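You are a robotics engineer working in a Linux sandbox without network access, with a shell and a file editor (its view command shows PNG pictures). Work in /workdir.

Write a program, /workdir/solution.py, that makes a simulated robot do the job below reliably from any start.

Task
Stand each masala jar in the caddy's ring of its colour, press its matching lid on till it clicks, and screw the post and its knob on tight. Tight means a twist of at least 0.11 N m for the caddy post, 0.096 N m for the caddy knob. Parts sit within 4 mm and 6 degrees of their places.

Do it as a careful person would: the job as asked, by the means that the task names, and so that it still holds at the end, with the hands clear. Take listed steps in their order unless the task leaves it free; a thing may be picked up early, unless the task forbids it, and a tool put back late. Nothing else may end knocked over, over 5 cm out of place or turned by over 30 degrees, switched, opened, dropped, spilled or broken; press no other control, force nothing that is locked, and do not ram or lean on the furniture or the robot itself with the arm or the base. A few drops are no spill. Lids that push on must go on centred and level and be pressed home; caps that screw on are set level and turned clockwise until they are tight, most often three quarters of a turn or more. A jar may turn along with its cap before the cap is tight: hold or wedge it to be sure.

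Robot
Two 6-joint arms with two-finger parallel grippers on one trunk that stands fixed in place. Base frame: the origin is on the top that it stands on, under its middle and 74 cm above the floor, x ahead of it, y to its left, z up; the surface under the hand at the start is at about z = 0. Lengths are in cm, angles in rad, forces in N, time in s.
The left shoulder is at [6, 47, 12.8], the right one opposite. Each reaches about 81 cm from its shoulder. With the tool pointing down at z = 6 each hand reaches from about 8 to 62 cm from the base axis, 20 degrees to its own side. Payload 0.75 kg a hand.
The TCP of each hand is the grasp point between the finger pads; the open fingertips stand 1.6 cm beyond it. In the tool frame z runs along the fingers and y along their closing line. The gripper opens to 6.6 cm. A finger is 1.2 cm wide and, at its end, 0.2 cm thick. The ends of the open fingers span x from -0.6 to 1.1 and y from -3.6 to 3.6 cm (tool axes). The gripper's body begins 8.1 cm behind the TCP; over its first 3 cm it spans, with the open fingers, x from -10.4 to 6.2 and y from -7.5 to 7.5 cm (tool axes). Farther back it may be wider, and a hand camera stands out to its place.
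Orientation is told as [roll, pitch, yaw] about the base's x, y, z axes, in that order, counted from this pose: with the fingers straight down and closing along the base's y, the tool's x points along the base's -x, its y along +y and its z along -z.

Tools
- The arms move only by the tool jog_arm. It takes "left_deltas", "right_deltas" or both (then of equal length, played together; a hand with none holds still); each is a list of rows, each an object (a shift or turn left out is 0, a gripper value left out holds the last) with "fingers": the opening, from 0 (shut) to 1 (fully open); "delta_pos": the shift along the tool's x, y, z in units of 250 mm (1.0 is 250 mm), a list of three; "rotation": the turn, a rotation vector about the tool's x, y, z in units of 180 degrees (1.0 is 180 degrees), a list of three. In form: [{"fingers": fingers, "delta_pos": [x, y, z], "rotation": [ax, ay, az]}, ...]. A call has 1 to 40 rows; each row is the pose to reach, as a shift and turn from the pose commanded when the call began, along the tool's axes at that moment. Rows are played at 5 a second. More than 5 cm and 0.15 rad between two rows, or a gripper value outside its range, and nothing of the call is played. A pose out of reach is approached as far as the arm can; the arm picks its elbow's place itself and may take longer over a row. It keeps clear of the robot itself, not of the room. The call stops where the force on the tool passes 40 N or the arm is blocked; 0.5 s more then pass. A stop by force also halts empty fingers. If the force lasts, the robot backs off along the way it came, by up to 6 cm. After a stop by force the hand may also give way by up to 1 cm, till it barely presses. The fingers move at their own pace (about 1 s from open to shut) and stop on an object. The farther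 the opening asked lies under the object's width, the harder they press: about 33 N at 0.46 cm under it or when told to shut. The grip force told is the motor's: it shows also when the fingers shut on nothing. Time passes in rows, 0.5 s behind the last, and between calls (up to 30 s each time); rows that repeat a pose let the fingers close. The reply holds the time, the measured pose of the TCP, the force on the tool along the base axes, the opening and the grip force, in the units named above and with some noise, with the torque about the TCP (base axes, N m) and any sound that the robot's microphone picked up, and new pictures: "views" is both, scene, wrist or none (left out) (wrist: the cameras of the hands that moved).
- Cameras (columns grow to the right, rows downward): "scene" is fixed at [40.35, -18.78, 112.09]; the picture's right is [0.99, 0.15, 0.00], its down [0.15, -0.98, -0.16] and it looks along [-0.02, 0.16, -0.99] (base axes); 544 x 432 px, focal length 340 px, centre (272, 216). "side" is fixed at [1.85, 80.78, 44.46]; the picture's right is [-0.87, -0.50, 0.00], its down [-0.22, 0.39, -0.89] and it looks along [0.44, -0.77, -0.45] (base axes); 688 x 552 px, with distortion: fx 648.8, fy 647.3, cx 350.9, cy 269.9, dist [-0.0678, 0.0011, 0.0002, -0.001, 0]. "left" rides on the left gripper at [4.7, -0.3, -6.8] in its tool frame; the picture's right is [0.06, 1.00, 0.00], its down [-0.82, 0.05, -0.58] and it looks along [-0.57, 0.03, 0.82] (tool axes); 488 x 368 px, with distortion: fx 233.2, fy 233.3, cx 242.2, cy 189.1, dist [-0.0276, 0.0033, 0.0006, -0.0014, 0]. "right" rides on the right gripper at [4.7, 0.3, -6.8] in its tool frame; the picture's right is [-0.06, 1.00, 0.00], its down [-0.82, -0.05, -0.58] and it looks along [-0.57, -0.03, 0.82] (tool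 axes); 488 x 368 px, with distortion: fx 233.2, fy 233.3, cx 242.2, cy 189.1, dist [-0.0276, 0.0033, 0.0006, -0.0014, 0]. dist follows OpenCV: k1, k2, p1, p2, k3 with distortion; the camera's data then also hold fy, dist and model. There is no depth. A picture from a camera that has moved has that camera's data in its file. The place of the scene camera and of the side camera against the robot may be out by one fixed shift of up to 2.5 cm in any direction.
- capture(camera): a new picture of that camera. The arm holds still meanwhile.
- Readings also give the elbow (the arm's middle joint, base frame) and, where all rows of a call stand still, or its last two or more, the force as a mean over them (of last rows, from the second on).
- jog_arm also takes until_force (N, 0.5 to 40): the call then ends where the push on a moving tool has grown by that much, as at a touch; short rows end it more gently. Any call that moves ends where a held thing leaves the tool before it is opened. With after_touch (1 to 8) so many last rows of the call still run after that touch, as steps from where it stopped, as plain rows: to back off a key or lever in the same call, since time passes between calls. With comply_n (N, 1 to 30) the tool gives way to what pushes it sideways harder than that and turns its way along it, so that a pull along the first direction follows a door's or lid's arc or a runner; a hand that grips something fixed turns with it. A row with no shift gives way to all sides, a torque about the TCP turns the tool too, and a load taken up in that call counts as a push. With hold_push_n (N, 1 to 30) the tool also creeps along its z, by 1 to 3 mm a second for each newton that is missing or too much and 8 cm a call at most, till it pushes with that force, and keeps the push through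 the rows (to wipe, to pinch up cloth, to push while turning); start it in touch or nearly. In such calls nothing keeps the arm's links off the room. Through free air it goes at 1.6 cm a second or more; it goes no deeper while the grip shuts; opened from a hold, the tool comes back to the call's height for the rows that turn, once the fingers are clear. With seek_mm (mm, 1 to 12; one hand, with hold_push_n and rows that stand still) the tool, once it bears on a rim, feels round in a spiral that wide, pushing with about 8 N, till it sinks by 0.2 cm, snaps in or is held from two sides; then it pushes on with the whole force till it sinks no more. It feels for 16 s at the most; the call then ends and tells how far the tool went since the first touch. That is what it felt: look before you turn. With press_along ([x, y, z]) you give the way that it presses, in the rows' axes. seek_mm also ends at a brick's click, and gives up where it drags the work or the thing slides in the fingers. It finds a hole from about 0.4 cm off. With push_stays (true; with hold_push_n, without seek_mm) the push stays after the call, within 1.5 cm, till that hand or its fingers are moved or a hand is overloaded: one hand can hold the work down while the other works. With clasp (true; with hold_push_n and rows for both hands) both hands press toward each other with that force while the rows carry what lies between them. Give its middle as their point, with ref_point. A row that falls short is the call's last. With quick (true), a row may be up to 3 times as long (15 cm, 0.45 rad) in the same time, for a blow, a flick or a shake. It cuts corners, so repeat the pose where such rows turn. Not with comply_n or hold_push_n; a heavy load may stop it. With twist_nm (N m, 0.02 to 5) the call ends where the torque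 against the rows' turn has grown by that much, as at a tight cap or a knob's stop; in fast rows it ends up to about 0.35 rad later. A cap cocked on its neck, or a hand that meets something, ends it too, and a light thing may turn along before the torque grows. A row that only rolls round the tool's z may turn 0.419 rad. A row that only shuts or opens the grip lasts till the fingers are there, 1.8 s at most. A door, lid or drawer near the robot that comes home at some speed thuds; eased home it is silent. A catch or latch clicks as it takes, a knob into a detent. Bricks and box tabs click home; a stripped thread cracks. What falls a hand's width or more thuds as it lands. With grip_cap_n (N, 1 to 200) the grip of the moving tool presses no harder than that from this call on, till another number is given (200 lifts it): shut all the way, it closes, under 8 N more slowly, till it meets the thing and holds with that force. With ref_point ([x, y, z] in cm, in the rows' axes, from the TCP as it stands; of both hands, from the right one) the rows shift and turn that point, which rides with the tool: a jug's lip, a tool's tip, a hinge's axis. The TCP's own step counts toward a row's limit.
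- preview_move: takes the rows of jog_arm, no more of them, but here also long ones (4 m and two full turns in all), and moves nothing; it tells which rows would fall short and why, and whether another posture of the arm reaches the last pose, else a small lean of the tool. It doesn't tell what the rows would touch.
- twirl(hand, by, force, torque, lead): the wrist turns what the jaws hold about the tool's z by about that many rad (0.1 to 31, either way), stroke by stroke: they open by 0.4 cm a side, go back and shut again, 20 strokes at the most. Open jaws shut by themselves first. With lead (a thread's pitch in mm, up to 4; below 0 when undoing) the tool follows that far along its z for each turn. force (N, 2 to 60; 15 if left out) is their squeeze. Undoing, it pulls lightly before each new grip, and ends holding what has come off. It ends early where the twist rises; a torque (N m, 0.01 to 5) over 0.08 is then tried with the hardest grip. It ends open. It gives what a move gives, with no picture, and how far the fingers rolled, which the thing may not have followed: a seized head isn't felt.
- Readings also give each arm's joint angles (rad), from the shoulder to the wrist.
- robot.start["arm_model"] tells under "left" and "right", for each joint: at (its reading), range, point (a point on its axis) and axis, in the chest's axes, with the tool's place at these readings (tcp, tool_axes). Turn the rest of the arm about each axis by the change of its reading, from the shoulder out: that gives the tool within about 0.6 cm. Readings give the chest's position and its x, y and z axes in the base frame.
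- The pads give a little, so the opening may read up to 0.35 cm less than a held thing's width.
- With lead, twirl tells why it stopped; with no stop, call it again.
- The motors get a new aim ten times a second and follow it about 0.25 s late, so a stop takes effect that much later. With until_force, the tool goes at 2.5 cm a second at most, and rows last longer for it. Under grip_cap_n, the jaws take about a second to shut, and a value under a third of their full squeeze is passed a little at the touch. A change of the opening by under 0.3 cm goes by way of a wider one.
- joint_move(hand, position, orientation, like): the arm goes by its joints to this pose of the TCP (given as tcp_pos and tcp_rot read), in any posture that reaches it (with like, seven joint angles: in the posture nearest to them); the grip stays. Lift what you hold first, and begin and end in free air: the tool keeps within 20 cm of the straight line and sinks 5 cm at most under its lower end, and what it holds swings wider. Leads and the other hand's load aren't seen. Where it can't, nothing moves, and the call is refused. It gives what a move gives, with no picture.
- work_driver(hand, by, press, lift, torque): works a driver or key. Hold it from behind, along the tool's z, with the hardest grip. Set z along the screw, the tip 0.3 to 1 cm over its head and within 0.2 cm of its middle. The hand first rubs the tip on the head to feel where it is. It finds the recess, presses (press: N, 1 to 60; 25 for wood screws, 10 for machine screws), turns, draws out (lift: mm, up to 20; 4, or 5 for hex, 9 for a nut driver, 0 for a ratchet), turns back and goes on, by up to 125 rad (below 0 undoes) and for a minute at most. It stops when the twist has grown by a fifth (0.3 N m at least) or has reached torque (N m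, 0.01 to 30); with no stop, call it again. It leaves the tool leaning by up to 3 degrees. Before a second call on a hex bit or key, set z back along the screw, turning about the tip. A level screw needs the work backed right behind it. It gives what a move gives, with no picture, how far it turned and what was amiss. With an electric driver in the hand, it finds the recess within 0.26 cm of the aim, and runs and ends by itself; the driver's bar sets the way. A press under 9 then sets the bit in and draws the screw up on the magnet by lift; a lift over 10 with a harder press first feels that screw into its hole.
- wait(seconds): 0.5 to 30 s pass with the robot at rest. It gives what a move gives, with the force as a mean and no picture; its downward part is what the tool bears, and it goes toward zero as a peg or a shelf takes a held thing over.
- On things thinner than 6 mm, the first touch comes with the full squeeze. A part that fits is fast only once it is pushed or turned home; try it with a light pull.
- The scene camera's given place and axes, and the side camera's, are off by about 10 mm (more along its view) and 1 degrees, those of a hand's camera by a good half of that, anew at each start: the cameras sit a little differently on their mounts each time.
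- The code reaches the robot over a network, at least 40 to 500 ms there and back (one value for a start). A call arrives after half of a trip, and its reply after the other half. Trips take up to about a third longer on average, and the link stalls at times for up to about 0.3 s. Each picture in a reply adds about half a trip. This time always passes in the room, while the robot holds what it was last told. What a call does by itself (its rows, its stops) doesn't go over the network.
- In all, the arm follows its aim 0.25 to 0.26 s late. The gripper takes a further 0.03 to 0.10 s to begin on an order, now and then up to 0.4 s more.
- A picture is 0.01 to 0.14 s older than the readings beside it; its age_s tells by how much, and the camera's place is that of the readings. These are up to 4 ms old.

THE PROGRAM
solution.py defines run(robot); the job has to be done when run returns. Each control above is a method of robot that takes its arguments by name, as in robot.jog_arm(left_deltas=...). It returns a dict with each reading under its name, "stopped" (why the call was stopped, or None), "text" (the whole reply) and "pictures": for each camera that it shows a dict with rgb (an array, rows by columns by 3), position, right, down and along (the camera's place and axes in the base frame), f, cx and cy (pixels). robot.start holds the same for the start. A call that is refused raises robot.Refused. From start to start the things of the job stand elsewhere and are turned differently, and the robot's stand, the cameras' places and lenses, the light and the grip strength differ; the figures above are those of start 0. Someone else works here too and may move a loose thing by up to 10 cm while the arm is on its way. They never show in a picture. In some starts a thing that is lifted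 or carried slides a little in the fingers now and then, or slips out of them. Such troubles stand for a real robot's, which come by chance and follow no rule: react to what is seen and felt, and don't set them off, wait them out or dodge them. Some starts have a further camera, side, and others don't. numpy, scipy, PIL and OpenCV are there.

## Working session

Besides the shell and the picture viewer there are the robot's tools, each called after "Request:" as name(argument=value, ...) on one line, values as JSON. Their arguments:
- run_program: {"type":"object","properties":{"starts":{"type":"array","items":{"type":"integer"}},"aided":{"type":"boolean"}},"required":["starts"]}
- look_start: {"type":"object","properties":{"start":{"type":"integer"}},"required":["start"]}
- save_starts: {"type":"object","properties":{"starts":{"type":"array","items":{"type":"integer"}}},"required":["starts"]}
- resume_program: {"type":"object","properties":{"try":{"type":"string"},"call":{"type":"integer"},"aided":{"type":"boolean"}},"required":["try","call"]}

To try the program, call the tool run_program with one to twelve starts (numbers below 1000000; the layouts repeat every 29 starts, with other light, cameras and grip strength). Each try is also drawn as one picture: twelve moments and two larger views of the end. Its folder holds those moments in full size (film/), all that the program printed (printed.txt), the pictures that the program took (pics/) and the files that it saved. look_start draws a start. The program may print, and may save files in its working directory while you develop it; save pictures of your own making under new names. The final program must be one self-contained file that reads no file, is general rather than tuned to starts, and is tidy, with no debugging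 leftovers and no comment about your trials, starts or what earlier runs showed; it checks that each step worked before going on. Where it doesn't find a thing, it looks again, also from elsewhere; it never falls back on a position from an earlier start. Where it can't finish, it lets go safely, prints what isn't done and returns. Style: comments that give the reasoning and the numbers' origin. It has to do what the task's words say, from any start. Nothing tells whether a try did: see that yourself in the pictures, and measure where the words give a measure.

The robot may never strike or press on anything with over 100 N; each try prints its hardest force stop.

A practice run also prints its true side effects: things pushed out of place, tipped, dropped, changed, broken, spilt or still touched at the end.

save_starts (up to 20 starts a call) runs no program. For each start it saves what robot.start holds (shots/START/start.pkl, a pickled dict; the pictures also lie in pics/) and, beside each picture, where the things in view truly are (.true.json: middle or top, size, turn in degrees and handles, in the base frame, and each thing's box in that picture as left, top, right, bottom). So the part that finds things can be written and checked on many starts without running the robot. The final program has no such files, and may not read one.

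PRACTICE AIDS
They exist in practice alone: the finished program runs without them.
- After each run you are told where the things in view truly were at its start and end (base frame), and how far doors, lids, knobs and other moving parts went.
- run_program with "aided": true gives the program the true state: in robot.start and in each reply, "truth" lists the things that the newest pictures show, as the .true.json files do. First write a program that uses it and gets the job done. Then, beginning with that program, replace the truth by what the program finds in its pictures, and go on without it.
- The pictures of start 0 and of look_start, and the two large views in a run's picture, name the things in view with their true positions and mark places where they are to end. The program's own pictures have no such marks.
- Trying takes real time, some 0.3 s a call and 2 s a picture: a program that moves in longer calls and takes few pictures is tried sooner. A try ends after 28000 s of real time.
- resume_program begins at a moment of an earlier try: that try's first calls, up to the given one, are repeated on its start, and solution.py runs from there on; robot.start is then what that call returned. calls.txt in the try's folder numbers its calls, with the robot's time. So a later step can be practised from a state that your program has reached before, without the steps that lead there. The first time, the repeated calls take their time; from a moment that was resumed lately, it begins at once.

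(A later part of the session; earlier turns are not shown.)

Request:
run_program(starts=[301,302,303,304,305,306,307,308,309,310,311,312])

```text
start 301: the program crashed; ended at 303 s after 115 calls; force stops 0; side effects: none; picture: runs/062_start301/film.png
truly, at the start (base frame, cm): spice caddy middle [39.6, 3.5, 1.5], turned -90.0 degrees; masala jar middle [63.3, -29.1, 3.2], turned 44.0 degrees; masala jar middle [21.8, 27.6, 3.6], turned -118.0 degrees; masala jar middle [35.4, 35.4, 3.6], turned -16.0 degrees; masala jar middle [35.9, -49.2, 3.2], turned -34.0 degrees; masala jar middle [43.6, 25.1, 3.6], turned -174.0 degrees; masala jar middle [59.3, -39.3, 3.2], turned -178.0 degrees; masala jar middle [34.4, 25.9, 3.6], turned 144.0 degrees; masala jar middle [39.8, -18.2, 3.6], turned 76.0 degrees; masala jar lid middle [25.7, 36.4, 1.9], turned -96.0 degrees; masala jar lid middle [44.7, -27.6, 1.9], turned 149.0 degrees; masala jar lid middle [10.8, -34.4, 1.5], turned -98.0 degrees; masala jar lid middle [35.8, 46.2, 1.9], turned -60.0 degrees; masala jar lid middle [31.9, -36.8, 1.9], turned 77.0 degrees; masala jar lid middle [26.7, 45.8, 1.9], turned -96.0 degrees; masala jar lid middle [19.4, -3.7, 1.5], turned 86.0 degrees
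truly, at the end (base frame, cm): spice caddy middle [39.6, 3.5, 1.5], turned -90.0 degrees; masala jar middle [63.3, -29.1, 3.2], turned 44.0 degrees; masala jar middle [21.8, 27.6, 3.6], turned -118.0 degrees; masala jar middle [35.4, 35.4, 3.6], turned -16.0 degrees; masala jar middle [35.9, -49.2, 3.2], turned -34.0 degrees; masala jar middle [44.3, 33.8, 3.6], turned -165.0 degrees; masala jar middle [59.3, -39.3, 3.2], turned -178.0 degrees; masala jar middle [34.4, 25.9, 3.6], turned 144.0 degrees; masala jar middle [39.8, -18.2, 3.6], turned 76.0 degrees; masala jar lid middle [25.7, 36.4, 1.9], turned -96.0 degrees; masala jar lid middle [44.7, -27.6, 1.9], turned 149.0 degrees; masala jar lid middle [10.8, -34.4, 1.5], turned -98.0 degrees; masala jar lid middle [35.8, 46.2, 1.9], turned -60.0 degrees; masala jar lid middle [31.9, -36.8, 1.9], turned 77.0 degrees; masala jar lid middle [26.7, 45.8, 1.9], turned -96.0 degrees; masala jar lid middle [19.4, -3.7, 1.5], turned 86.0 degrees
post OK calls 30 55 ['0@[45. 41.  0.]'] []
post OK calls 55 71 ['0@[45. 41.  1.]'] []
post OK calls 71 95 ['0@[44. 40.  0.]'] []
green jar OK calls 95 115 ['0@[45. 34.  1.]'] []
Traceback (most recent call last):
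  File "solution.py", line 33, in run
    job.trip(part); msgs.append('trip')
    ~~~~~~~~^^^^^^
  File "/workdir/dev/watch.py", line 42, in g
    try: r=f(self,*a,**k)
           ~^^^^^^^^^^^^^
  File "/workdir/dev/sol.py", line 1764, in trip
    arm, lean, pick_yaw, end_yaw, rest = self.plan(part)
                                         ~~~~~~~~~^^^^^^
  File "/workdir/dev/watch.py", line 42, in g
    try: r=f(self,*a,**k)
           ~^^^^^^^^^^^^^
  File "/workdir/dev/sol.py", line 1446, in plan
    ends = {arm: [(*self.seat_grips(arm, part), None)] for arm in self.arms}
                    ~~~~~~~~~~~~~~~^^^^^^^^^^^
  File "/workdir/dev/sol.py", line 1431, in seat_grips
    goal = self.goal_of(arm, part)
  File "/workdir/dev/sol.py", line 1428, in goal_of
    return arm.caddy[0] + arm.caddy[1] @ self.seat_of(part)
                                         ~~~~~~~~~~~~^^^^^^
  File "/workdir/dev/sol.py", line 1425, in seat_of
    return below + SEATS[part.shape][0] * UP
           ~~~~~~^~~~~~~~~~~~~~~~~~~~~~~~~~~
TypeError: unsupported operand type(s) for +: 'NoneType' and 'float'

start 302: the program crashed; ended at 244 s after 100 calls; force stops 0; side effects: none; picture: runs/062_start302/film.png
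truly, at the start (base frame, cm): spice caddy middle [32.2, -11.5, 1.5], turned -93.0 degrees; masala jar middle [40.5, -33.4, 3.6], turned 90.0 degrees; masala jar middle [41.6, 13.3, 3.6], turned -58.0 degrees; masala jar middle [30.3, 19.9, 3.6], turned 90.0 degrees; masala jar middle [31.5, -33.1, 3.6], turned 12.0 degrees; masala jar middle [41.0, 24.4, 3.6], turned -170.0 degrees; masala jar middle [57.4, -51.9, 3.2], turned -87.0 degrees; masala jar middle [34.3, 37.3, 3.2], turned -82.0 degrees; masala jar middle [8.9, -28.4, 3.2], turned -11.0 degrees; masala jar lid middle [23.2, 10.8, 1.9], turned 169.0 degrees; masala jar lid middle [22.3, -42.0, 1.9], turned -90.0 degrees; masala jar lid middle [16.9, -63.3, 1.5], turned 109.0 degrees; masala jar lid middle [32.1, 28.5, 1.9], turned -90.0 degrees; masala jar lid middle [37.6, -52.5, 1.9], turned 70.0 degrees; masala jar lid middle [22.3, 28.5, 1.9], turned -90.0 degrees; masala jar lid middle [22.3, -32.5, 1.9], turned -90.0 degrees
truly, at the end (base frame, cm): spice caddy middle [32.2, -11.5, 1.5], turned -93.0 degrees; masala jar middle [40.5, -33.4, 3.6], turned 90.0 degrees; masala jar middle [41.6, 13.3, 3.6], turned -57.0 degrees; masala jar middle [30.3, 19.9, 3.6], turned 90.0 degrees; masala jar middle [31.5, -33.1, 3.6], turned 12.0 degrees; masala jar middle [41.0, 24.7, 3.6], turned -171.0 degrees; masala jar middle [57.4, -51.9, 3.2], turned -87.0 degrees; masala jar middle [34.3, 37.3, 3.2], turned -82.0 degrees; masala jar middle [8.9, -28.4, 3.2], turned -11.0 degrees; masala jar lid middle [23.2, 10.8, 1.9], turned 169.0 degrees; masala jar lid middle [22.3, -42.0, 1.9], turned -90.0 degrees; masala jar lid middle [16.9, -63.3, 1.5], turned 109.0 degrees; masala jar lid middle [32.1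, 28.5, 1.9], turned -90.0 degrees; masala jar lid middle [37.6, -52.5, 1.9], turned 70.0 degrees; masala jar lid middle [22.3, 28.5, 1.9], turned -90.0 degrees; masala jar lid middle [22.3, -32.5, 1.9], turned -90.0 degrees
post OK calls 30 51 ['0@[13. 35. -0.]'] []
post OK calls 51 67 ['0@[12. 35. -0.]'] []
post OK calls 67 84 ['0@[12. 36. -0.]'] []
green jar OK calls 84 100 ['0@[41. 24.  0.]'] []
Traceback (most recent call last):
  File "solution.py", line 33, in run
    job.trip(part); msgs.append('trip')
    ~~~~~~~~^^^^^^
  File "/workdir/dev/watch.py", line 42, in g
    try: r=f(self,*a,**k)
           ~^^^^^^^^^^^^^
  File "/workdir/dev/sol.py", line 1764, in trip
    arm, lean, pick_yaw, end_yaw, rest = self.plan(part)
                                         ~~~~~~~~~^^^^^^
  File "/workdir/dev/watch.py", line 42, in g
    try: r=f(self,*a,**k)
           ~^^^^^^^^^^^^^
  File "/workdir/dev/sol.py", line 1446, in plan
    ends = {arm: [(*self.seat_grips(arm, part), None)] for arm in self.arms}
                    ~~~~~~~~~~~~~~~^^^^^^^^^^^
  File "/workdir/dev/sol.py", line 1431, in seat_grips
    goal = self.goal_of(arm, part)
  File "/workdir/dev/sol.py", line 1428, in goal_of
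    return arm.caddy[0] + arm.caddy[1] @ self.seat_of(part)
                                         ~~~~~~~~~~~~^^^^^^
  File "/workdir/dev/sol.py", line 1425, in seat_of
    return below + SEATS[part.shape][0] * UP
           ~~~~~~^~~~~~~~~~~~~~~~~~~~~~~~~~~
TypeError: unsupported operand type(s) for +: 'NoneType' and 'float'

start 303: the program crashed; ended at 293 s after 120 calls; force stops 0; side effects: none; picture: runs/062_start303/film.png
truly, at the start (base frame, cm): spice caddy middle [34.6, -1.5, 1.5], turned -90.0 degrees; masala jar middle [13.2, -3.2, 3.2], turned 114.0 degrees; masala jar middle [42.5, 23.2, 3.6], turned 1.0 degrees; masala jar middle [43.5, 36.5, 3.6], turned -87.0 degrees; masala jar middle [33.2, -28.7, 3.6], turned 140.0 degrees; masala jar middle [54.0, 43.1, 3.2], turned 44.0 degrees; masala jar middle [46.9, -53.4, 3.2], turned -133.0 degrees; masala jar middle [31.0, 26.9, 3.6], turned 63.0 degrees; masala jar middle [51.2, -39.3, 3.2], turned 8.0 degrees; masala jar lid middle [22.3, 29.0, 1.9], turned -90.0 degrees; masala jar lid middle [11.1, -34.8, 1.5], turned 99.0 degrees; masala jar lid middle [23.4, -52.3, 1.5], turned 11.0 degrees; masala jar lid middle [32.1, 38.5, 1.9], turned -90.0 degrees; masala jar lid middle [60.4, -29.7, 1.5], turned 23.0 degrees; masala jar lid middle [10.3, 33.2, 1.5], turned -127.0 degrees; masala jar lid middle [22.3, -22.5, 1.9], turned -90.0 degrees
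truly, at the end (base frame, cm): spice caddy middle [34.6, -1.5, 1.5], turned -90.0 degrees; masala jar middle [13.2, -3.2, 3.2], turned 114.0 degrees; masala jar middle [42.5, 23.2, 3.6], turned 1.0 degrees; masala jar middle [43.5, 36.5, 3.6], turned -87.0 degrees; masala jar middle [11.1, 7.0, 3.2], turned 94.0 degrees; masala jar middle [54.0, 43.1, 3.2], turned 44.0 degrees; masala jar middle [46.9, -53.4, 3.2], turned -133.0 degrees; masala jar middle [31.0, 26.9, 3.6], turned 63.0 degrees; masala jar middle [51.2, -39.3, 3.2], turned 8.0 degrees; masala jar lid middle [22.3, 29.0, 1.9], turned -90.0 degrees; masala jar lid middle [11.1, -34.8, 1.5], turned 99.0 degrees; masala jar lid middle [23.4, -52.3, 1.5], turned 11.0 degrees; masala jar lid middle [32.1, 38.5, 1.9], turned -90.0 degrees; masala jar lid middle [60.4, -29.7, 1.5], turned 23.0 degrees; masala jar lid middle [10.3, 33.2, 1.5], turned -127.0 degrees; masala jar lid middle [22.3, -22.5, 1.9], turned -90.0 degrees
post OK calls 30 48 ['0@[55. 29.  0.]'] []
post OK calls 48 65 ['0@[54. 30.  0.]'] []
post OK calls 65 89 ['0@[54. 30.  0.]'] []
orange jar OK calls 89 120 ['84@[ 30. -31.   2.]'] ['trip']
Traceback (most recent call last):
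  File "solution.py", line 33, in run
    job.trip(part); msgs.append('trip')
    ~~~~~~~~^^^^^^
  File "/workdir/dev/watch.py", line 42, in g
    try: r=f(self,*a,**k)
           ~^^^^^^^^^^^^^
  File "/workdir/dev/sol.py", line 1764, in trip
    arm, lean, pick_yaw, end_yaw, rest = self.plan(part)
                                         ~~~~~~~~~^^^^^^
  File "/workdir/dev/watch.py", line 42, in g
    try: r=f(self,*a,**k)
           ~^^^^^^^^^^^^^
  File "/workdir/dev/sol.py", line 1446, in plan
    ends = {arm: [(*self.seat_grips(arm, part), None)] for arm in self.arms}
                    ~~~~~~~~~~~~~~~^^^^^^^^^^^
  File "/workdir/dev/sol.py", line 1431, in seat_grips
    goal = self.goal_of(arm, part)
  File "/workdir/dev/sol.py", line 1428, in goal_of
    return arm.caddy[0] + arm.caddy[1] @ self.seat_of(part)
                                         ~~~~~~~~~~~~^^^^^^
  File "/workdir/dev/sol.py", line 1425, in seat_of
    return below + SEATS[part.shape][0] * UP
           ~~~~~~^~~~~~~~~~~~~~~~~~~~~~~~~~~
TypeError: unsupported operand type(s) for +: 'NoneType' and 'float'

start 304: the program crashed; ended at 289 s after 111 calls; force stops 0; side effects: none; picture: runs/062_start304/film.png
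truly, at the start (base frame, cm): spice caddy middle [39.6, 3.5, 1.5], turned -90.0 degrees; masala jar middle [17.0, -21.1, 3.2], turned 72.0 degrees; masala jar middle [46.9, 24.5, 3.6], turned -50.0 degrees; masala jar middle [9.7, 29.7, 3.2], turned 16.0 degrees; masala jar middle [39.6, -15.2, 3.6], turned 58.0 degrees; masala jar middle [57.0, 36.7, 3.2], turned 133.0 degrees; masala jar middle [46.6, -27.0, 3.6], turned -160.0 degrees; masala jar middle [37.1, 24.5, 3.6], turned 150.0 degrees; masala jar middle [28.0, -27.7, 3.6], turned -82.0 degrees; masala jar lid middle [27.3, 34.0, 1.9], turned -90.0 degrees; masala jar lid middle [37.1, -36.8, 1.9], turned 0.0 degrees; masala jar lid middle [25.6, -48.2, 1.5], turned 95.0 degrees; masala jar lid middle [38.5, 39.8, 1.9], turned 148.0 degrees; masala jar lid middle [36.5, -25.0, 1.9], turned 4.0 degrees; masala jar lid middle [25.0, 43.1, 1.9], turned -130.0 degrees; masala jar lid middle [27.6, -36.8, 1.9], turned 0.0 degrees
truly, at the end (base frame, cm): spice caddy middle [39.6, 3.5, 1.5], turned -90.0 degrees; masala jar middle [17.0, -21.1, 3.2], turned 72.0 degrees; masala jar middle [46.9, 24.5, 3.6], turned -50.0 degrees; masala jar middle [9.7, 29.7, 3.2], turned 16.0 degrees; masala jar middle [39.6, -15.2, 3.6], turned 58.0 degrees; masala jar middle [60.4, 37.4, 3.2], turned 169.0 degrees; masala jar middle [46.6, -27.0, 3.6], turned -160.0 degrees; masala jar middle [37.1, 24.5, 3.6], turned 150.0 degrees; masala jar middle [28.0, -27.7, 3.6], turned -82.0 degrees; masala jar lid middle [27.3, 34.0, 1.9], turned -90.0 degrees; masala jar lid middle [37.1, -36.8, 1.9], turned 0.0 degrees; masala jar lid middle [25.6, -48.2, 1.5], turned 95.0 degrees; masala jar lid middle [38.5, 39.8, 1.9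], turned 148.0 degrees; masala jar lid middle [36.5, -25.0, 1.9], turned 4.0 degrees; masala jar lid middle [25.0, 43.1, 1.9], turned -130.0 degrees; masala jar lid middle [27.6, -36.8, 1.9], turned 0.0 degrees
post OK calls 30 55 ['0@[49. 40.  0.]'] []
post OK calls 55 79 ['0@[48. 40.  0.]'] []
post OK calls 79 95 ['0@[48. 40.  1.]'] []
green jar OK calls 95 111 ['0@[61. 37.  0.]'] []
Traceback (most recent call last):
  File "solution.py", line 33, in run
    job.trip(part); msgs.append('trip')
    ~~~~~~~~^^^^^^
  File "/workdir/dev/watch.py", line 42, in g
    try: r=f(self,*a,**k)
           ~^^^^^^^^^^^^^
  File "/workdir/dev/sol.py", line 1764, in trip
    arm, lean, pick_yaw, end_yaw, rest = self.plan(part)
                                         ~~~~~~~~~^^^^^^
  File "/workdir/dev/watch.py", line 42, in g
    try: r=f(self,*a,**k)
           ~^^^^^^^^^^^^^
  File "/workdir/dev/sol.py", line 1446, in plan
    ends = {arm: [(*self.seat_grips(arm, part), None)] for arm in self.arms}
                    ~~~~~~~~~~~~~~~^^^^^^^^^^^
  File "/workdir/dev/sol.py", line 1431, in seat_grips
    goal = self.goal_of(arm, part)
  File "/workdir/dev/sol.py", line 1428, in goal_of
    return arm.caddy[0] + arm.caddy[1] @ self.seat_of(part)
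                                         ~~~~~~~~~~~~^^^^^^
  File "/workdir/dev/sol.py", line 1425, in seat_of
    return below + SEATS[part.shape][0] * UP
           ~~~~~~^~~~~~~~~~~~~~~~~~~~~~~~~~~
TypeError: unsupported operand type(s) for +: 'NoneType' and 'float'

start 305: the program crashed; ended at 308 s after 120 calls; force stops 0; side effects: none; picture: runs/062_start305/film.png
truly, at the start (base frame, cm): spice caddy middle [39.4, -1.1, 1.5], turned -90.0 degrees; masala jar middle [37.1, -22.5, 3.6], turned -90.0 degrees; masala jar middle [42.4, 25.7, 3.6], turned 34.0 degrees; masala jar middle [29.3, 20.1, 3.6], turned 21.0 degrees; masala jar middle [53.0, -52.1, 3.2], turned 123.0 degrees; masala jar middle [48.9, 38.1, 3.6], turned -46.0 degrees; masala jar middle [37.1, -41.5, 3.6], turned 110.0 degrees; masala jar middle [9.7, 1.6, 3.2], turned -110.0 degrees; masala jar middle [47.2, -26.6, 3.6], turned 135.0 degrees; masala jar lid middle [27.3, 29.0, 1.9], turned -90.0 degrees; masala jar lid middle [27.0, -23.1, 1.9], turned -88.0 degrees; masala jar lid middle [28.5, -40.8, 1.9], turned -179.0 degrees; masala jar lid middle [37.1, 38.5, 1.9], turned -90.0 degrees; masala jar lid middle [37.1, -32.0, 1.9], turned -90.0 degrees; masala jar lid middle [42.5, 47.8, 1.5], turned 92.0 degrees; masala jar lid middle [48.4, -38.7, 1.9], turned -86.0 degrees
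truly, at the end (base frame, cm): spice caddy middle [39.4, -1.1, 1.5], turned -90.0 degrees; masala jar middle [37.1, -22.5, 3.6], turned -90.0 degrees; masala jar middle [42.4, 25.7, 3.6], turned 34.0 degrees; masala jar middle [29.3, 20.1, 3.6], turned 22.0 degrees; masala jar middle [53.0, -52.1, 3.2], turned 123.0 degrees; masala jar middle [48.9, 38.1, 3.6], turned -46.0 degrees; masala jar middle [36.4, -41.8, 3.6], turned 118.0 degrees; masala jar middle [9.7, 1.6, 3.2], turned -110.0 degrees; masala jar middle [47.2, -26.6, 3.6], turned 135.0 degrees; masala jar lid middle [27.3, 29.0, 1.9], turned -90.0 degrees; masala jar lid middle [27.0, -23.1, 1.9], turned -88.0 degrees; masala jar lid middle [28.5, -40.8, 1.9], turned -179.0 degrees; masala jar lid middle [37.1, 38.5, 1.9], turned -90.0 degrees; masala jar lid middle [37.1, -32.0, 1.9], turned -90.0 degrees; masala jar lid middle [42.5, 47.8, 1.5], turned 92.0 degrees; masala jar lid middle [48.4, -38.7, 1.9], turned -86.0 degrees
post OK calls 30 59 ['85@[28. 37.  2.]'] ['trip']
post OK calls 59 88 ['72@[24. -3.  2.]'] ['trip']
post OK calls 88 104 ['0@[20. -0.  0.]'] []
pink jar OK calls 104 120 ['0@[ 37. -42.   0.]'] []
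Traceback (most recent call last):
  File "solution.py", line 33, in run
    job.trip(part); msgs.append('trip')
    ~~~~~~~~^^^^^^
  File "/workdir/dev/watch.py", line 42, in g
    try: r=f(self,*a,**k)
           ~^^^^^^^^^^^^^
  File "/workdir/dev/sol.py", line 1764, in trip
    arm, lean, pick_yaw, end_yaw, rest = self.plan(part)
                                         ~~~~~~~~~^^^^^^
  File "/workdir/dev/watch.py", line 42, in g
    try: r=f(self,*a,**k)
           ~^^^^^^^^^^^^^
  File "/workdir/dev/sol.py", line 1446, in plan
    ends = {arm: [(*self.seat_grips(arm, part), None)] for arm in self.arms}
                    ~~~~~~~~~~~~~~~^^^^^^^^^^^
  File "/workdir/dev/sol.py", line 1431, in seat_grips
    goal = self.goal_of(arm, part)
  File "/workdir/dev/sol.py", line 1428, in goal_of
    return arm.caddy[0] + arm.caddy[1] @ self.seat_of(part)
                                         ~~~~~~~~~~~~^^^^^^
  File "/workdir/dev/sol.py", line 1425, in seat_of
    return below + SEATS[part.shape][0] * UP
           ~~~~~~^~~~~~~~~~~~~~~~~~~~~~~~~~~
TypeError: unsupported operand type(s) for +: 'NoneType' and 'float'

start 306: the program crashed; ended at 397 s after 153 calls; force stops 0; side effects: none; picture: runs/062_start306/film.png
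truly, at the start (base frame, cm): spice caddy middle [35.0, 4.1, 1.5], turned -92.0 degrees; masala jar middle [43.4, -18.3, 3.6], turned -21.0 degrees; masala jar middle [46.9, 24.5, 3.6], turned -50.0 degrees; masala jar middle [56.2, 40.6, 3.2], turned 52.0 degrees; masala jar middle [38.4, -36.8, 3.6], turned 6.0 degrees; masala jar middle [47.5, 52.7, 3.2], turned -124.0 degrees; masala jar middle [38.3, -46.4, 3.2], turned 175.0 degrees; masala jar middle [36.8, 27.9, 3.6], turned -25.0 degrees; masala jar middle [47.7, -30.2, 3.6], turned -9.0 degrees; masala jar lid middle [25.7, 30.6, 1.9], turned -81.0 degrees; masala jar lid middle [8.3, -29.3, 1.5], turned -176.0 degrees; masala jar lid middle [27.3, -36.5, 1.9], turned -90.0 degrees; masala jar lid middle [37.1, 43.5, 1.9], turned -90.0 degrees; masala jar lid middle [37.1, -27.0, 1.9], turned -90.0 degrees; masala jar lid middle [27.3, 43.5, 1.9], turned -90.0 degrees; masala jar lid middle [27.3, -17.5, 1.9], turned -90.0 degrees
truly, at the end (base frame, cm): spice caddy middle [35.0, 4.1, 1.5], turned -92.0 degrees; masala jar middle [43.4, -18.3, 3.6], turned -21.0 degrees; masala jar middle [46.9, 24.5, 3.6], turned -50.0 degrees; masala jar middle [56.2, 40.0, 3.2], turned 52.0 degrees; masala jar middle [11.1, 8.0, 3.2], turned -1.0 degrees; masala jar middle [47.5, 52.7, 3.2], turned -124.0 degrees; masala jar middle [38.3, -46.4, 3.2], turned 175.0 degrees; masala jar middle [36.8, 27.9, 3.6], turned -25.0 degrees; masala jar middle [47.7, -30.2, 3.6], turned -9.0 degrees; masala jar lid middle [25.7, 30.6, 1.9], turned -81.0 degrees; masala jar lid middle [8.3, -29.3, 1.5], turned -176.0 degrees; masala jar lid middle [27.1, -36.4, 1.9], turned -91.0 degrees; masala jar lid middle [37.0,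 43.5, 1.9], turned -90.0 degrees; masala jar lid middle [37.1, -27.0, 1.9], turned -90.0 degrees; masala jar lid middle [27.2, 43.5, 1.9], turned -90.0 degrees; masala jar lid middle [27.3, -17.5, 1.9], turned -90.0 degrees
post OK calls 30 55 ['0@[66. 44.  0.]'] []
post OK calls 55 84 ['89@[64. 46.  2.]'] ['trip']
post OK calls 84 124 ['91@[16.  3.  1.]'] ['trip', 'trip']
orange jar OK calls 124 153 ['85@[ 35. -38.   3.]'] ['trip']
Traceback (most recent call last):
  File "solution.py", line 33, in run
    job.trip(part); msgs.append('trip')
    ~~~~~~~~^^^^^^
  File "/workdir/dev/watch.py", line 42, in g
    try: r=f(self,*a,**k)
           ~^^^^^^^^^^^^^
  File "/workdir/dev/sol.py", line 1764, in trip
    arm, lean, pick_yaw, end_yaw, rest = self.plan(part)
                                         ~~~~~~~~~^^^^^^
  File "/workdir/dev/watch.py", line 42, in g
    try: r=f(self,*a,**k)
           ~^^^^^^^^^^^^^
  File "/workdir/dev/sol.py", line 1446, in plan
    ends = {arm: [(*self.seat_grips(arm, part), None)] for arm in self.arms}
                    ~~~~~~~~~~~~~~~^^^^^^^^^^^
  File "/workdir/dev/sol.py", line 1431, in seat_grips
    goal = self.goal_of(arm, part)
  File "/workdir/dev/sol.py", line 1428, in goal_of
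    return arm.caddy[0] + arm.caddy[1] @ self.seat_of(part)
                                         ~~~~~~~~~~~~^^^^^^
  File "/workdir/dev/sol.py", line 1425, in seat_of
    return below + SEATS[part.shape][0] * UP
           ~~~~~~^~~~~~~~~~~~~~~~~~~~~~~~~~~
TypeError: unsupported operand type(s) for +: 'NoneType' and 'float'

start 307: the program crashed; ended at 251 s after 95 calls; force stops 0; side effects: none; picture: runs/062_start307/film.png
truly, at the start (base frame, cm): spice caddy middle [39.6, -6.5, 1.5], turned -90.0 degrees; masala jar middle [35.1, -27.5, 3.6], turned -170.0 degrees; masala jar middle [47.7, 17.4, 3.6], turned 47.0 degrees; masala jar middle [27.4, 24.9, 3.6], turned -56.0 degrees; masala jar middle [62.8, -43.2, 3.2], turned 160.0 degrees; masala jar middle [22.0, 43.8, 3.2], turned 6.0 degrees; masala jar middle [32.2, -59.3, 3.2], turned 36.0 degrees; masala jar middle [37.1, 14.5, 3.6], turned 150.0 degrees; masala jar middle [37.9, -46.5, 3.6], turned -17.0 degrees; masala jar lid middle [8.8, 31.6, 1.5], turned 80.0 degrees; masala jar lid middle [27.3, -37.0, 1.9], turned -90.0 degrees; masala jar lid middle [26.8, -48.2, 1.9], turned 125.0 degrees; masala jar lid middle [54.2, 43.8, 1.5], turned 113.0 degrees; masala jar lid middle [37.1, -37.0, 1.9], turned -90.0 degrees; masala jar lid middle [37.0, 27.1, 1.9], turned -27.0 degrees; masala jar lid middle [27.3, -27.5, 1.9], turned -90.0 degrees
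truly, at the end (base frame, cm): spice caddy middle [39.6, -6.5, 1.5], turned -90.0 degrees; masala jar middle [35.1, -27.5, 3.6], turned -170.0 degrees; masala jar middle [47.7, 17.4, 3.6], turned 47.0 degrees; masala jar middle [27.4, 24.9, 3.6], turned -56.0 degrees; masala jar middle [62.8, -43.2, 3.2], turned 160.0 degrees; masala jar middle [22.0, 43.8, 3.2], turned 6.0 degrees; masala jar middle [32.2, -59.3, 3.2], turned 36.0 degrees; masala jar middle [37.2, 14.6, 3.6], turned 149.0 degrees; masala jar middle [37.9, -46.5, 3.6], turned -17.0 degrees; masala jar lid middle [8.8, 31.6, 1.5], turned 80.0 degrees; masala jar lid middle [27.3, -37.0, 1.9], turned -90.0 degrees; masala jar lid middle [26.8, -48.2, 1.9], turned 125.0 degrees; masala jar lid middle [54.2, 43.8, 1.5], turned 113.0 degrees; masala jar lid middle [37.1, -37.0, 1.9], turned -90.0 degrees; masala jar lid middle [37.0, 27.1, 1.9], turned -27.0 degrees; masala jar lid middle [27.3, -27.5, 1.9], turned -90.0 degrees
post OK calls 30 47 ['0@[46. 36.  1.]'] []
post OK calls 47 63 ['0@[46. 36.  1.]'] []
post OK calls 63 79 ['0@[45. 36.  1.]'] []
white jar OK calls 79 95 ['0@[36. 15.  0.]'] []
Traceback (most recent call last):
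  File "solution.py", line 33, in run
    job.trip(part); msgs.append('trip')
    ~~~~~~~~^^^^^^
  File "/workdir/dev/watch.py", line 42, in g
    try: r=f(self,*a,**k)
           ~^^^^^^^^^^^^^
  File "/workdir/dev/sol.py", line 1764, in trip
    arm, lean, pick_yaw, end_yaw, rest = self.plan(part)
                                         ~~~~~~~~~^^^^^^
  File "/workdir/dev/watch.py", line 42, in g
    try: r=f(self,*a,**k)
           ~^^^^^^^^^^^^^
  File "/workdir/dev/sol.py", line 1446, in plan
    ends = {arm: [(*self.seat_grips(arm, part), None)] for arm in self.arms}
                    ~~~~~~~~~~~~~~~^^^^^^^^^^^
  File "/workdir/dev/sol.py", line 1431, in seat_grips
    goal = self.goal_of(arm, part)
  File "/workdir/dev/sol.py", line 1428, in goal_of
    return arm.caddy[0] + arm.caddy[1] @ self.seat_of(part)
                                         ~~~~~~~~~~~~^^^^^^
  File "/workdir/dev/sol.py", line 1425, in seat_of
    return below + SEATS[part.shape][0] * UP
           ~~~~~~^~~~~~~~~~~~~~~~~~~~~~~~~~~
TypeError: unsupported operand type(s) for +: 'NoneType' and 'float'

start 308: the program crashed; ended at 324 s after 116 calls; force stops 0; side effects: none; picture: runs/062_start308/film.png
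truly, at the start (base frame, cm): spice caddy middle [39.6, -6.5, 1.5], turned -90.0 degrees; masala jar middle [39.4, -28.9, 3.6], turned 2.0 degrees; masala jar middle [46.9, 14.5, 3.6], turned -50.0 degrees; masala jar middle [35.5, 29.8, 3.6], turned 0.0 degrees; masala jar middle [48.1, -41.2, 3.6], turned -30.0 degrees; masala jar middle [31.4, 43.5, 3.2], turned -173.0 degrees; masala jar middle [38.0, -57.8, 3.2], turned -17.0 degrees; masala jar middle [35.0, 20.3, 3.6], turned 94.0 degrees; masala jar middle [11.5, -17.1, 3.2], turned 118.0 degrees; masala jar lid middle [42.1, 44.8, 1.5], turned -14.0 degrees; masala jar lid middle [27.3, -37.0, 1.9], turned -90.0 degrees; masala jar lid middle [27.3, -46.5, 1.9], turned -90.0 degrees; masala jar lid middle [46.8, 33.6, 1.9], turned 11.0 degrees; masala jar lid middle [37.1, -37.0, 1.9], turned -90.0 degrees; masala jar lid middle [27.3, 33.5, 1.9], turned -90.0 degrees; masala jar lid middle [18.0, -36.9, 1.5], turned -22.0 degrees
truly, at the end (base frame, cm): spice caddy middle [39.6, -6.5, 1.5], turned -90.0 degrees; masala jar middle [17.0, 0.8, 3.2], turned -90.0 degrees; masala jar middle [46.9, 14.5, 3.6], turned -50.0 degrees; masala jar middle [35.5, 29.8, 3.6], turned 0.0 degrees; masala jar middle [48.1, -41.2, 3.6], turned -30.0 degrees; masala jar middle [31.4, 43.5, 3.2], turned -173.0 degrees; masala jar middle [38.0, -57.8, 3.2], turned -17.0 degrees; masala jar middle [35.0, 20.3, 3.6], turned 94.0 degrees; masala jar middle [11.5, -17.1, 3.2], turned 118.0 degrees; masala jar lid middle [42.1, 44.8, 1.5], turned -14.0 degrees; masala jar lid middle [27.3, -37.0, 1.9], turned -90.0 degrees; masala jar lid middle [27.3, -46.5, 1.9], turned -90.0 degrees; masala jar lid middle [46.8,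 33.6, 1.9], turned 11.0 degrees; masala jar lid middle [37.1, -37.0, 1.9], turned -90.0 degrees; masala jar lid middle [27.3, 33.5, 1.9], turned -90.0 degrees; masala jar lid middle [18.0, -36.9, 1.5], turned -22.0 degrees
post OK calls 30 47 ['0@[29. 15.  1.]'] []
post OK calls 47 71 ['0@[29. 15.  0.]'] []
post OK calls 71 87 ['0@[28. 16.  1.]'] []
blue jar OK calls 87 116 ['86@[ 36. -30.   3.]'] ['trip']
Traceback (most recent call last):
  File "solution.py", line 33, in run
    job.trip(part); msgs.append('trip')
    ~~~~~~~~^^^^^^
  File "/workdir/dev/watch.py", line 42, in g
    try: r=f(self,*a,**k)
           ~^^^^^^^^^^^^^
  File "/workdir/dev/sol.py", line 1764, in trip
    arm, lean, pick_yaw, end_yaw, rest = self.plan(part)
                                         ~~~~~~~~~^^^^^^
  File "/workdir/dev/watch.py", line 42, in g
    try: r=f(self,*a,**k)
           ~^^^^^^^^^^^^^
  File "/workdir/dev/sol.py", line 1446, in plan
    ends = {arm: [(*self.seat_grips(arm, part), None)] for arm in self.arms}
                    ~~~~~~~~~~~~~~~^^^^^^^^^^^
  File "/workdir/dev/sol.py", line 1431, in seat_grips
    goal = self.goal_of(arm, part)
  File "/workdir/dev/sol.py", line 1428, in goal_of
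    return arm.caddy[0] + arm.caddy[1] @ self.seat_of(part)
                                         ~~~~~~~~~~~~^^^^^^
  File "/workdir/dev/sol.py", line 1425, in seat_of
    return below + SEATS[part.shape][0] * UP
           ~~~~~~^~~~~~~~~~~~~~~~~~~~~~~~~~~
TypeError: unsupported operand type(s) for +: 'NoneType' and 'float'

start 309: the program crashed; ended at 279 s after 110 calls; force stops 0; side effects: none; picture: runs/062_start309/film.png
truly, at the start (base frame, cm): spice caddy middle [39.6, -11.5, 1.5], turned -90.0 degrees; masala jar middle [36.7, -32.2, 3.6], turned -90.0 degrees; masala jar middle [43.7, 13.6, 3.6], turned -94.0 degrees; masala jar middle [57.2, 21.6, 3.2], turned 164.0 degrees; masala jar middle [46.7, -44.4, 3.6], turned -107.0 degrees; masala jar middle [56.3, 31.9, 3.2], turned 54.0 degrees; masala jar middle [36.7, -51.2, 3.6], turned 110.0 degrees; masala jar middle [49.7, 41.7, 3.2], turned -127.0 degrees; masala jar middle [46.5, -32.2, 3.6], turned -170.0 degrees; masala jar lid middle [28.4, 25.1, 1.9], turned -69.0 degrees; masala jar lid middle [32.7, -41.8, 1.9], turned -173.0 degrees; masala jar lid middle [26.9, -51.2, 1.9], turned -90.0 degrees; masala jar lid middle [37.1, 28.5, 1.9], turned -90.0 degrees; masala jar lid middle [36.4, -65.2, 1.5], turned 75.0 degrees; masala jar lid middle [15.9, 24.7, 1.5], turned 178.0 degrees; masala jar lid middle [26.9, -32.2, 1.9], turned -90.0 degrees
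truly, at the end (base frame, cm): spice caddy middle [39.6, -11.5, 1.5], turned -90.0 degrees; masala jar middle [36.7, -32.2, 3.6], turned -90.0 degrees; masala jar middle [43.7, 13.6, 3.6], turned -94.0 degrees; masala jar middle [57.2, 21.6, 3.2], turned 164.0 degrees; masala jar middle [46.7, -44.4, 3.6], turned -107.0 degrees; masala jar middle [56.3, 31.9, 3.2], turned 54.0 degrees; masala jar middle [36.7, -51.2, 3.6], turned 110.0 degrees; masala jar middle [17.5, -0.4, 3.2], turned -36.0 degrees; masala jar middle [46.5, -32.2, 3.6], turned -170.0 degrees; masala jar lid middle [28.4, 25.1, 1.9], turned -69.0 degrees; masala jar lid middle [32.7, -41.8, 1.9], turned -173.0 degrees; masala jar lid middle [26.9, -51.2, 1.9], turned -90.0 degrees; masala jar lid middle [37.1, 28.5, 1.9], turned -90.0 degrees; masala jar lid middle [36.4, -65.2, 1.5], turned 75.0 degrees; masala jar lid middle [15.9, 24.7, 1.5], turned 178.0 degrees; masala jar lid middle [26.9, -32.2, 1.9], turned -90.0 degrees
post OK calls 30 48 ['0@[43. 25.  1.]'] []
post OK calls 48 64 ['0@[43. 25.  1.]'] []
post OK calls 64 80 ['0@[42. 25.  1.]'] []
white jar OK calls 80 110 ['88@[45. 43.  3.]'] ['trip']
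Traceback (most recent call last):
  File "solution.py", line 33, in run
    job.trip(part); msgs.append('trip')
    ~~~~~~~~^^^^^^
  File "/workdir/dev/watch.py", line 42, in g
    try: r=f(self,*a,**k)
           ~^^^^^^^^^^^^^
  File "/workdir/dev/sol.py", line 1764, in trip
    arm, lean, pick_yaw, end_yaw, rest = self.plan(part)
                                         ~~~~~~~~~^^^^^^
  File "/workdir/dev/watch.py", line 42, in g
    try: r=f(self,*a,**k)
           ~^^^^^^^^^^^^^
  File "/workdir/dev/sol.py", line 1446, in plan
    ends = {arm: [(*self.seat_grips(arm, part), None)] for arm in self.arms}
                    ~~~~~~~~~~~~~~~^^^^^^^^^^^
  File "/workdir/dev/sol.py", line 1431, in seat_grips
    goal = self.goal_of(arm, part)
  File "/workdir/dev/sol.py", line 1428, in goal_of
    return arm.caddy[0] + arm.caddy[1] @ self.seat_of(part)
                                         ~~~~~~~~~~~~^^^^^^
  File "/workdir/dev/sol.py", line 1425, in seat_of
    return below + SEATS[part.shape][0] * UP
           ~~~~~~^~~~~~~~~~~~~~~~~~~~~~~~~~~
TypeError: unsupported operand type(s) for +: 'NoneType' and 'float'

start 310: the program crashed; ended at 237 s after 97 calls; force stops 0; side effects: none; picture: runs/062_start310/film.png
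truly, at the start (base frame, cm): spice caddy middle [39.6, -6.5, 1.5], turned -90.0 degrees; masala jar middle [37.1, -27.5, 3.6], turned -90.0 degrees; masala jar middle [46.1, 22.0, 3.6], turned -6.0 degrees; masala jar middle [63.5, 22.7, 3.2], turned 105.0 degrees; masala jar middle [58.7, -42.0, 3.2], turned 54.0 degrees; masala jar middle [45.5, 31.4, 3.6], turned -71.0 degrees; masala jar middle [26.7, -58.2, 3.2], turned 103.0 degrees; masala jar middle [14.6, 21.3, 3.2], turned 18.0 degrees; masala jar middle [29.6, -28.6, 3.6], turned -4.0 degrees; masala jar lid middle [11.4, 31.4, 1.5], turned 75.0 degrees; masala jar lid middle [27.3, -37.0, 1.9], turned -90.0 degrees; masala jar lid middle [45.9, -47.4, 1.9], turned -4.0 degrees; masala jar lid middle [32.3, 45.0, 1.5], turned 157.0 degrees; masala jar lid middle [41.1, -37.0, 1.9], turned 93.0 degrees; masala jar lid middle [27.3, 33.5, 1.9], turned -90.0 degrees; masala jar lid middle [12.1, -34.5, 1.5], turned -21.0 degrees
truly, at the end (base frame, cm): spice caddy middle [39.6, -6.5, 1.5], turned -90.0 degrees; masala jar middle [37.1, -27.5, 3.6], turned -90.0 degrees; masala jar middle [46.1, 22.0, 3.6], turned -6.0 degrees; masala jar middle [63.5, 22.7, 3.2], turned 105.0 degrees; masala jar middle [58.3, -41.6, 3.2], turned 43.0 degrees; masala jar middle [45.5, 31.4, 3.6], turned -71.0 degrees; masala jar middle [26.7, -58.2, 3.2], turned 103.0 degrees; masala jar middle [14.6, 21.3, 3.2], turned 18.0 degrees; masala jar middle [29.6, -28.6, 3.6], turned -4.0 degrees; masala jar lid middle [11.4, 31.4, 1.5], turned 75.0 degrees; masala jar lid middle [27.3, -37.0, 1.9], turned -90.0 degrees; masala jar lid middle [45.9, -47.4, 1.9], turned -4.0 degrees; masala jar lid middle [32.3, 45.0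, 1.5], turned 157.0 degrees; masala jar lid middle [41.1, -37.0, 1.9], turned 93.0 degrees; masala jar lid middle [27.3, 33.5, 1.9], turned -90.0 degrees; masala jar lid middle [12.1, -34.5, 1.5], turned -21.0 degrees
post OK calls 30 47 ['0@[35. 22.  0.]'] []
post OK calls 47 63 ['0@[36. 22.  1.]'] []
post OK calls 63 79 ['0@[35. 22.  0.]'] []
orange jar OK calls 79 97 ['0@[ 58. -42.  -0.]'] []
Traceback (most recent call last):
  File "solution.py", line 33, in run
    job.trip(part); msgs.append('trip')
    ~~~~~~~~^^^^^^
  File "/workdir/dev/watch.py", line 42, in g
    try: r=f(self,*a,**k)
           ~^^^^^^^^^^^^^
  File "/workdir/dev/sol.py", line 1764, in trip
    arm, lean, pick_yaw, end_yaw, rest = self.plan(part)
                                         ~~~~~~~~~^^^^^^
  File "/workdir/dev/watch.py", line 42, in g
    try: r=f(self,*a,**k)
           ~^^^^^^^^^^^^^
  File "/workdir/dev/sol.py", line 1446, in plan
    ends = {arm: [(*self.seat_grips(arm, part), None)] for arm in self.arms}
                    ~~~~~~~~~~~~~~~^^^^^^^^^^^
  File "/workdir/dev/sol.py", line 1431, in seat_grips
    goal = self.goal_of(arm, part)
  File "/workdir/dev/sol.py", line 1428, in goal_of
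    return arm.caddy[0] + arm.caddy[1] @ self.seat_of(part)
                                         ~~~~~~~~~~~~^^^^^^
  File "/workdir/dev/sol.py", line 1425, in seat_of
    return below + SEATS[part.shape][0] * UP
           ~~~~~~^~~~~~~~~~~~~~~~~~~~~~~~~~~
TypeError: unsupported operand type(s) for +: 'NoneType' and 'float'

start 311: the program crashed; ended at 321 s after 132 calls; force stops 0; side effects: none; picture: runs/062_start311/film.png
truly, at the start (base frame, cm): spice caddy middle [39.6, -1.5, 1.5], turned -90.0 degrees; masala jar middle [37.1, -22.5, 3.6], turned -90.0 degrees; masala jar middle [60.3, 45.5, 3.2], turned -23.0 degrees; masala jar middle [46.5, 36.1, 3.6], turned -61.0 degrees; masala jar middle [27.2, -42.0, 3.6], turned 29.0 degrees; masala jar middle [47.5, 20.5, 3.6], turned 91.0 degrees; masala jar middle [37.1, -41.5, 3.6], turned 110.0 degrees; masala jar middle [18.4, 22.5, 3.2], turned -108.0 degrees; masala jar middle [64.3, -30.1, 3.2], turned 157.0 degrees; masala jar lid middle [56.5, 29.8, 1.5], turned 177.0 degrees; masala jar lid middle [47.4, -37.6, 1.9], turned 100.0 degrees; masala jar lid middle [36.5, -50.8, 1.5], turned -179.0 degrees; masala jar lid middle [37.1, 38.5, 1.9], turned -90.0 degrees; masala jar lid middle [12.3, -29.8, 1.5], turned -118.0 degrees; masala jar lid middle [25.7, 36.2, 1.9], turned 83.0 degrees; masala jar lid middle [31.2, -31.0, 1.9], turned -31.0 degrees
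truly, at the end (base frame, cm): spice caddy middle [39.6, -1.5, 1.5], turned -90.0 degrees; masala jar middle [37.1, -22.5, 3.6], turned -90.0 degrees; masala jar middle [60.3, 45.5, 3.2], turned -23.0 degrees; masala jar middle [46.5, 36.1, 3.6], turned -61.0 degrees; masala jar middle [27.2, -42.0, 3.6], turned 29.0 degrees; masala jar middle [47.5, 20.5, 3.6], turned 91.0 degrees; masala jar middle [37.1, -41.5, 3.6], turned 110.0 degrees; masala jar middle [11.0, 5.3, 3.2], turned -15.0 degrees; masala jar middle [64.3, -30.1, 3.2], turned 157.0 degrees; masala jar lid middle [56.5, 29.8, 1.5], turned 177.0 degrees; masala jar lid middle [47.4, -37.6, 1.9], turned 100.0 degrees; masala jar lid middle [36.5, -50.8, 1.5], turned -179.0 degrees; masala jar lid middle [37.1, 38.5, 1.9], turned -90.0 degrees; masala jar lid middle [12.3, -29.8, 1.5], turned -118.0 degrees; masala jar lid middle [25.7, 36.2, 1.9], turned 83.0 degrees; masala jar lid middle [31.2, -31.0, 1.9], turned -31.0 degrees
post OK calls 30 47 ['0@[37. 28.  1.]'] []
post OK calls 47 63 ['0@[37. 28.  1.]'] []
post OK calls 63 91 ['94@[35. 29.  2.]'] ['trip']
white jar OK calls 91 132 ['86@[17. 29.  3.]'] ['trip', 'trip']
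Traceback (most recent call last):
  File "solution.py", line 33, in run
    job.trip(part); msgs.append('trip')
    ~~~~~~~~^^^^^^
  File "/workdir/dev/watch.py", line 42, in g
    try: r=f(self,*a,**k)
           ~^^^^^^^^^^^^^
  File "/workdir/dev/sol.py", line 1764, in trip
    arm, lean, pick_yaw, end_yaw, rest = self.plan(part)
                                         ~~~~~~~~~^^^^^^
  File "/workdir/dev/watch.py", line 42, in g
    try: r=f(self,*a,**k)
           ~^^^^^^^^^^^^^
  File "/workdir/dev/sol.py", line 1446, in plan
    ends = {arm: [(*self.seat_grips(arm, part), None)] for arm in self.arms}
                    ~~~~~~~~~~~~~~~^^^^^^^^^^^
  File "/workdir/dev/sol.py", line 1431, in seat_grips
    goal = self.goal_of(arm, part)
  File "/workdir/dev/sol.py", line 1428, in goal_of
    return arm.caddy[0] + arm.caddy[1] @ self.seat_of(part)
                                         ~~~~~~~~~~~~^^^^^^
  File "/workdir/dev/sol.py", line 1425, in seat_of
    return below + SEATS[part.shape][0] * UP
           ~~~~~~^~~~~~~~~~~~~~~~~~~~~~~~~~~
TypeError: unsupported operand type(s) for +: 'NoneType' and 'float'

start 312: the program crashed; ended at 379 s after 124 calls; force stops 0; side effects: none; picture: runs/062_start312/film.png
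truly, at the start (base frame, cm): spice caddy middle [37.9, -6.1, 1.5], turned -89.0 degrees; masala jar middle [38.2, -32.3, 3.6], turned 76.0 degrees; masala jar middle [46.9, 14.5, 3.6], turned -50.0 degrees; masala jar middle [37.1, 24.0, 3.6], turned -10.0 degrees; masala jar middle [14.1, -32.5, 3.2], turned -64.0 degrees; masala jar middle [46.5, 31.4, 3.6], turned -148.0 degrees; masala jar middle [43.0, -39.9, 3.6], turned 86.0 degrees; masala jar middle [15.5, 9.9, 3.2], turned 84.0 degrees; masala jar middle [46.9, -27.5, 3.6], turned -170.0 degrees; masala jar lid middle [27.3, 24.0, 1.9], turned -90.0 degrees; masala jar lid middle [27.3, -37.0, 1.9], turned -90.0 degrees; masala jar lid middle [14.8, -20.7, 1.5], turned 174.0 degrees; masala jar lid middle [36.3, 46.4, 1.5], turned 38.0 degrees; masala jar lid middle [36.0, -55.9, 1.5], turned 94.0 degrees; masala jar lid middle [27.3, 33.5, 1.9], turned -90.0 degrees; masala jar lid middle [27.3, -27.5, 1.9], turned -90.0 degrees
truly, at the end (base frame, cm): spice caddy middle [37.9, -6.1, 1.5], turned -89.0 degrees; masala jar middle [38.2, -32.3, 3.6], turned 76.0 degrees; masala jar middle [46.9, 14.5, 3.6], turned -50.0 degrees; masala jar middle [37.1, 24.0, 3.6], turned -10.0 degrees; masala jar middle [14.1, -32.5, 3.2], turned -64.0 degrees; masala jar middle [46.3, 31.5, 3.6], turned -143.0 degrees; masala jar middle [43.0, -39.9, 3.6], turned 86.0 degrees; masala jar middle [15.5, 9.9, 3.2], turned 84.0 degrees; masala jar middle [46.9, -27.5, 3.6], turned -170.0 degrees; masala jar lid middle [27.3, 24.0, 1.9], turned -90.0 degrees; masala jar lid middle [27.3, -37.0, 1.9], turned -90.0 degrees; masala jar lid middle [14.8, -20.7, 1.5], turned 174.0 degrees; masala jar lid middle [36.3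, 46.4, 1.5], turned 38.0 degrees; masala jar lid middle [36.0, -55.9, 1.5], turned 94.0 degrees; masala jar lid middle [27.3, 33.5, 1.9], turned -90.0 degrees; masala jar lid middle [27.3, -27.5, 1.9], turned -90.0 degrees
post OK calls 30 48 ['0@[ 8. 18.  0.]'] []
post OK calls 48 76 ['94@[11. 21.  2.]'] ['trip']
post OK calls 76 107 ['93@[15. -2.  1.]'] ['trip']
green jar OK calls 107 124 ['0@[47. 32.  0.]'] []
Traceback (most recent call last):
  File "solution.py", line 33, in run
    job.trip(part); msgs.append('trip')
    ~~~~~~~~^^^^^^
  File "/workdir/dev/watch.py", line 42, in g
    try: r=f(self,*a,**k)
           ~^^^^^^^^^^^^^
  File "/workdir/dev/sol.py", line 1764, in trip
    arm, lean, pick_yaw, end_yaw, rest = self.plan(part)
                                         ~~~~~~~~~^^^^^^
  File "/workdir/dev/watch.py", line 42, in g
    try: r=f(self,*a,**k)
           ~^^^^^^^^^^^^^
  File "/workdir/dev/sol.py", line 1446, in plan
    ends = {arm: [(*self.seat_grips(arm, part), None)] for arm in self.arms}
                    ~~~~~~~~~~~~~~~^^^^^^^^^^^
  File "/workdir/dev/sol.py", line 1431, in seat_grips
    goal = self.goal_of(arm, part)
  File "/workdir/dev/sol.py", line 1428, in goal_of
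    return arm.caddy[0] + arm.caddy[1] @ self.seat_of(part)
                                         ~~~~~~~~~~~~^^^^^^
  File "/workdir/dev/sol.py", line 1425, in seat_of
    return below + SEATS[part.shape][0] * UP
           ~~~~~~^~~~~~~~~~~~~~~~~~~~~~~~~~~
TypeError: unsupported operand type(s) for +: 'NoneType' and 'float'
```

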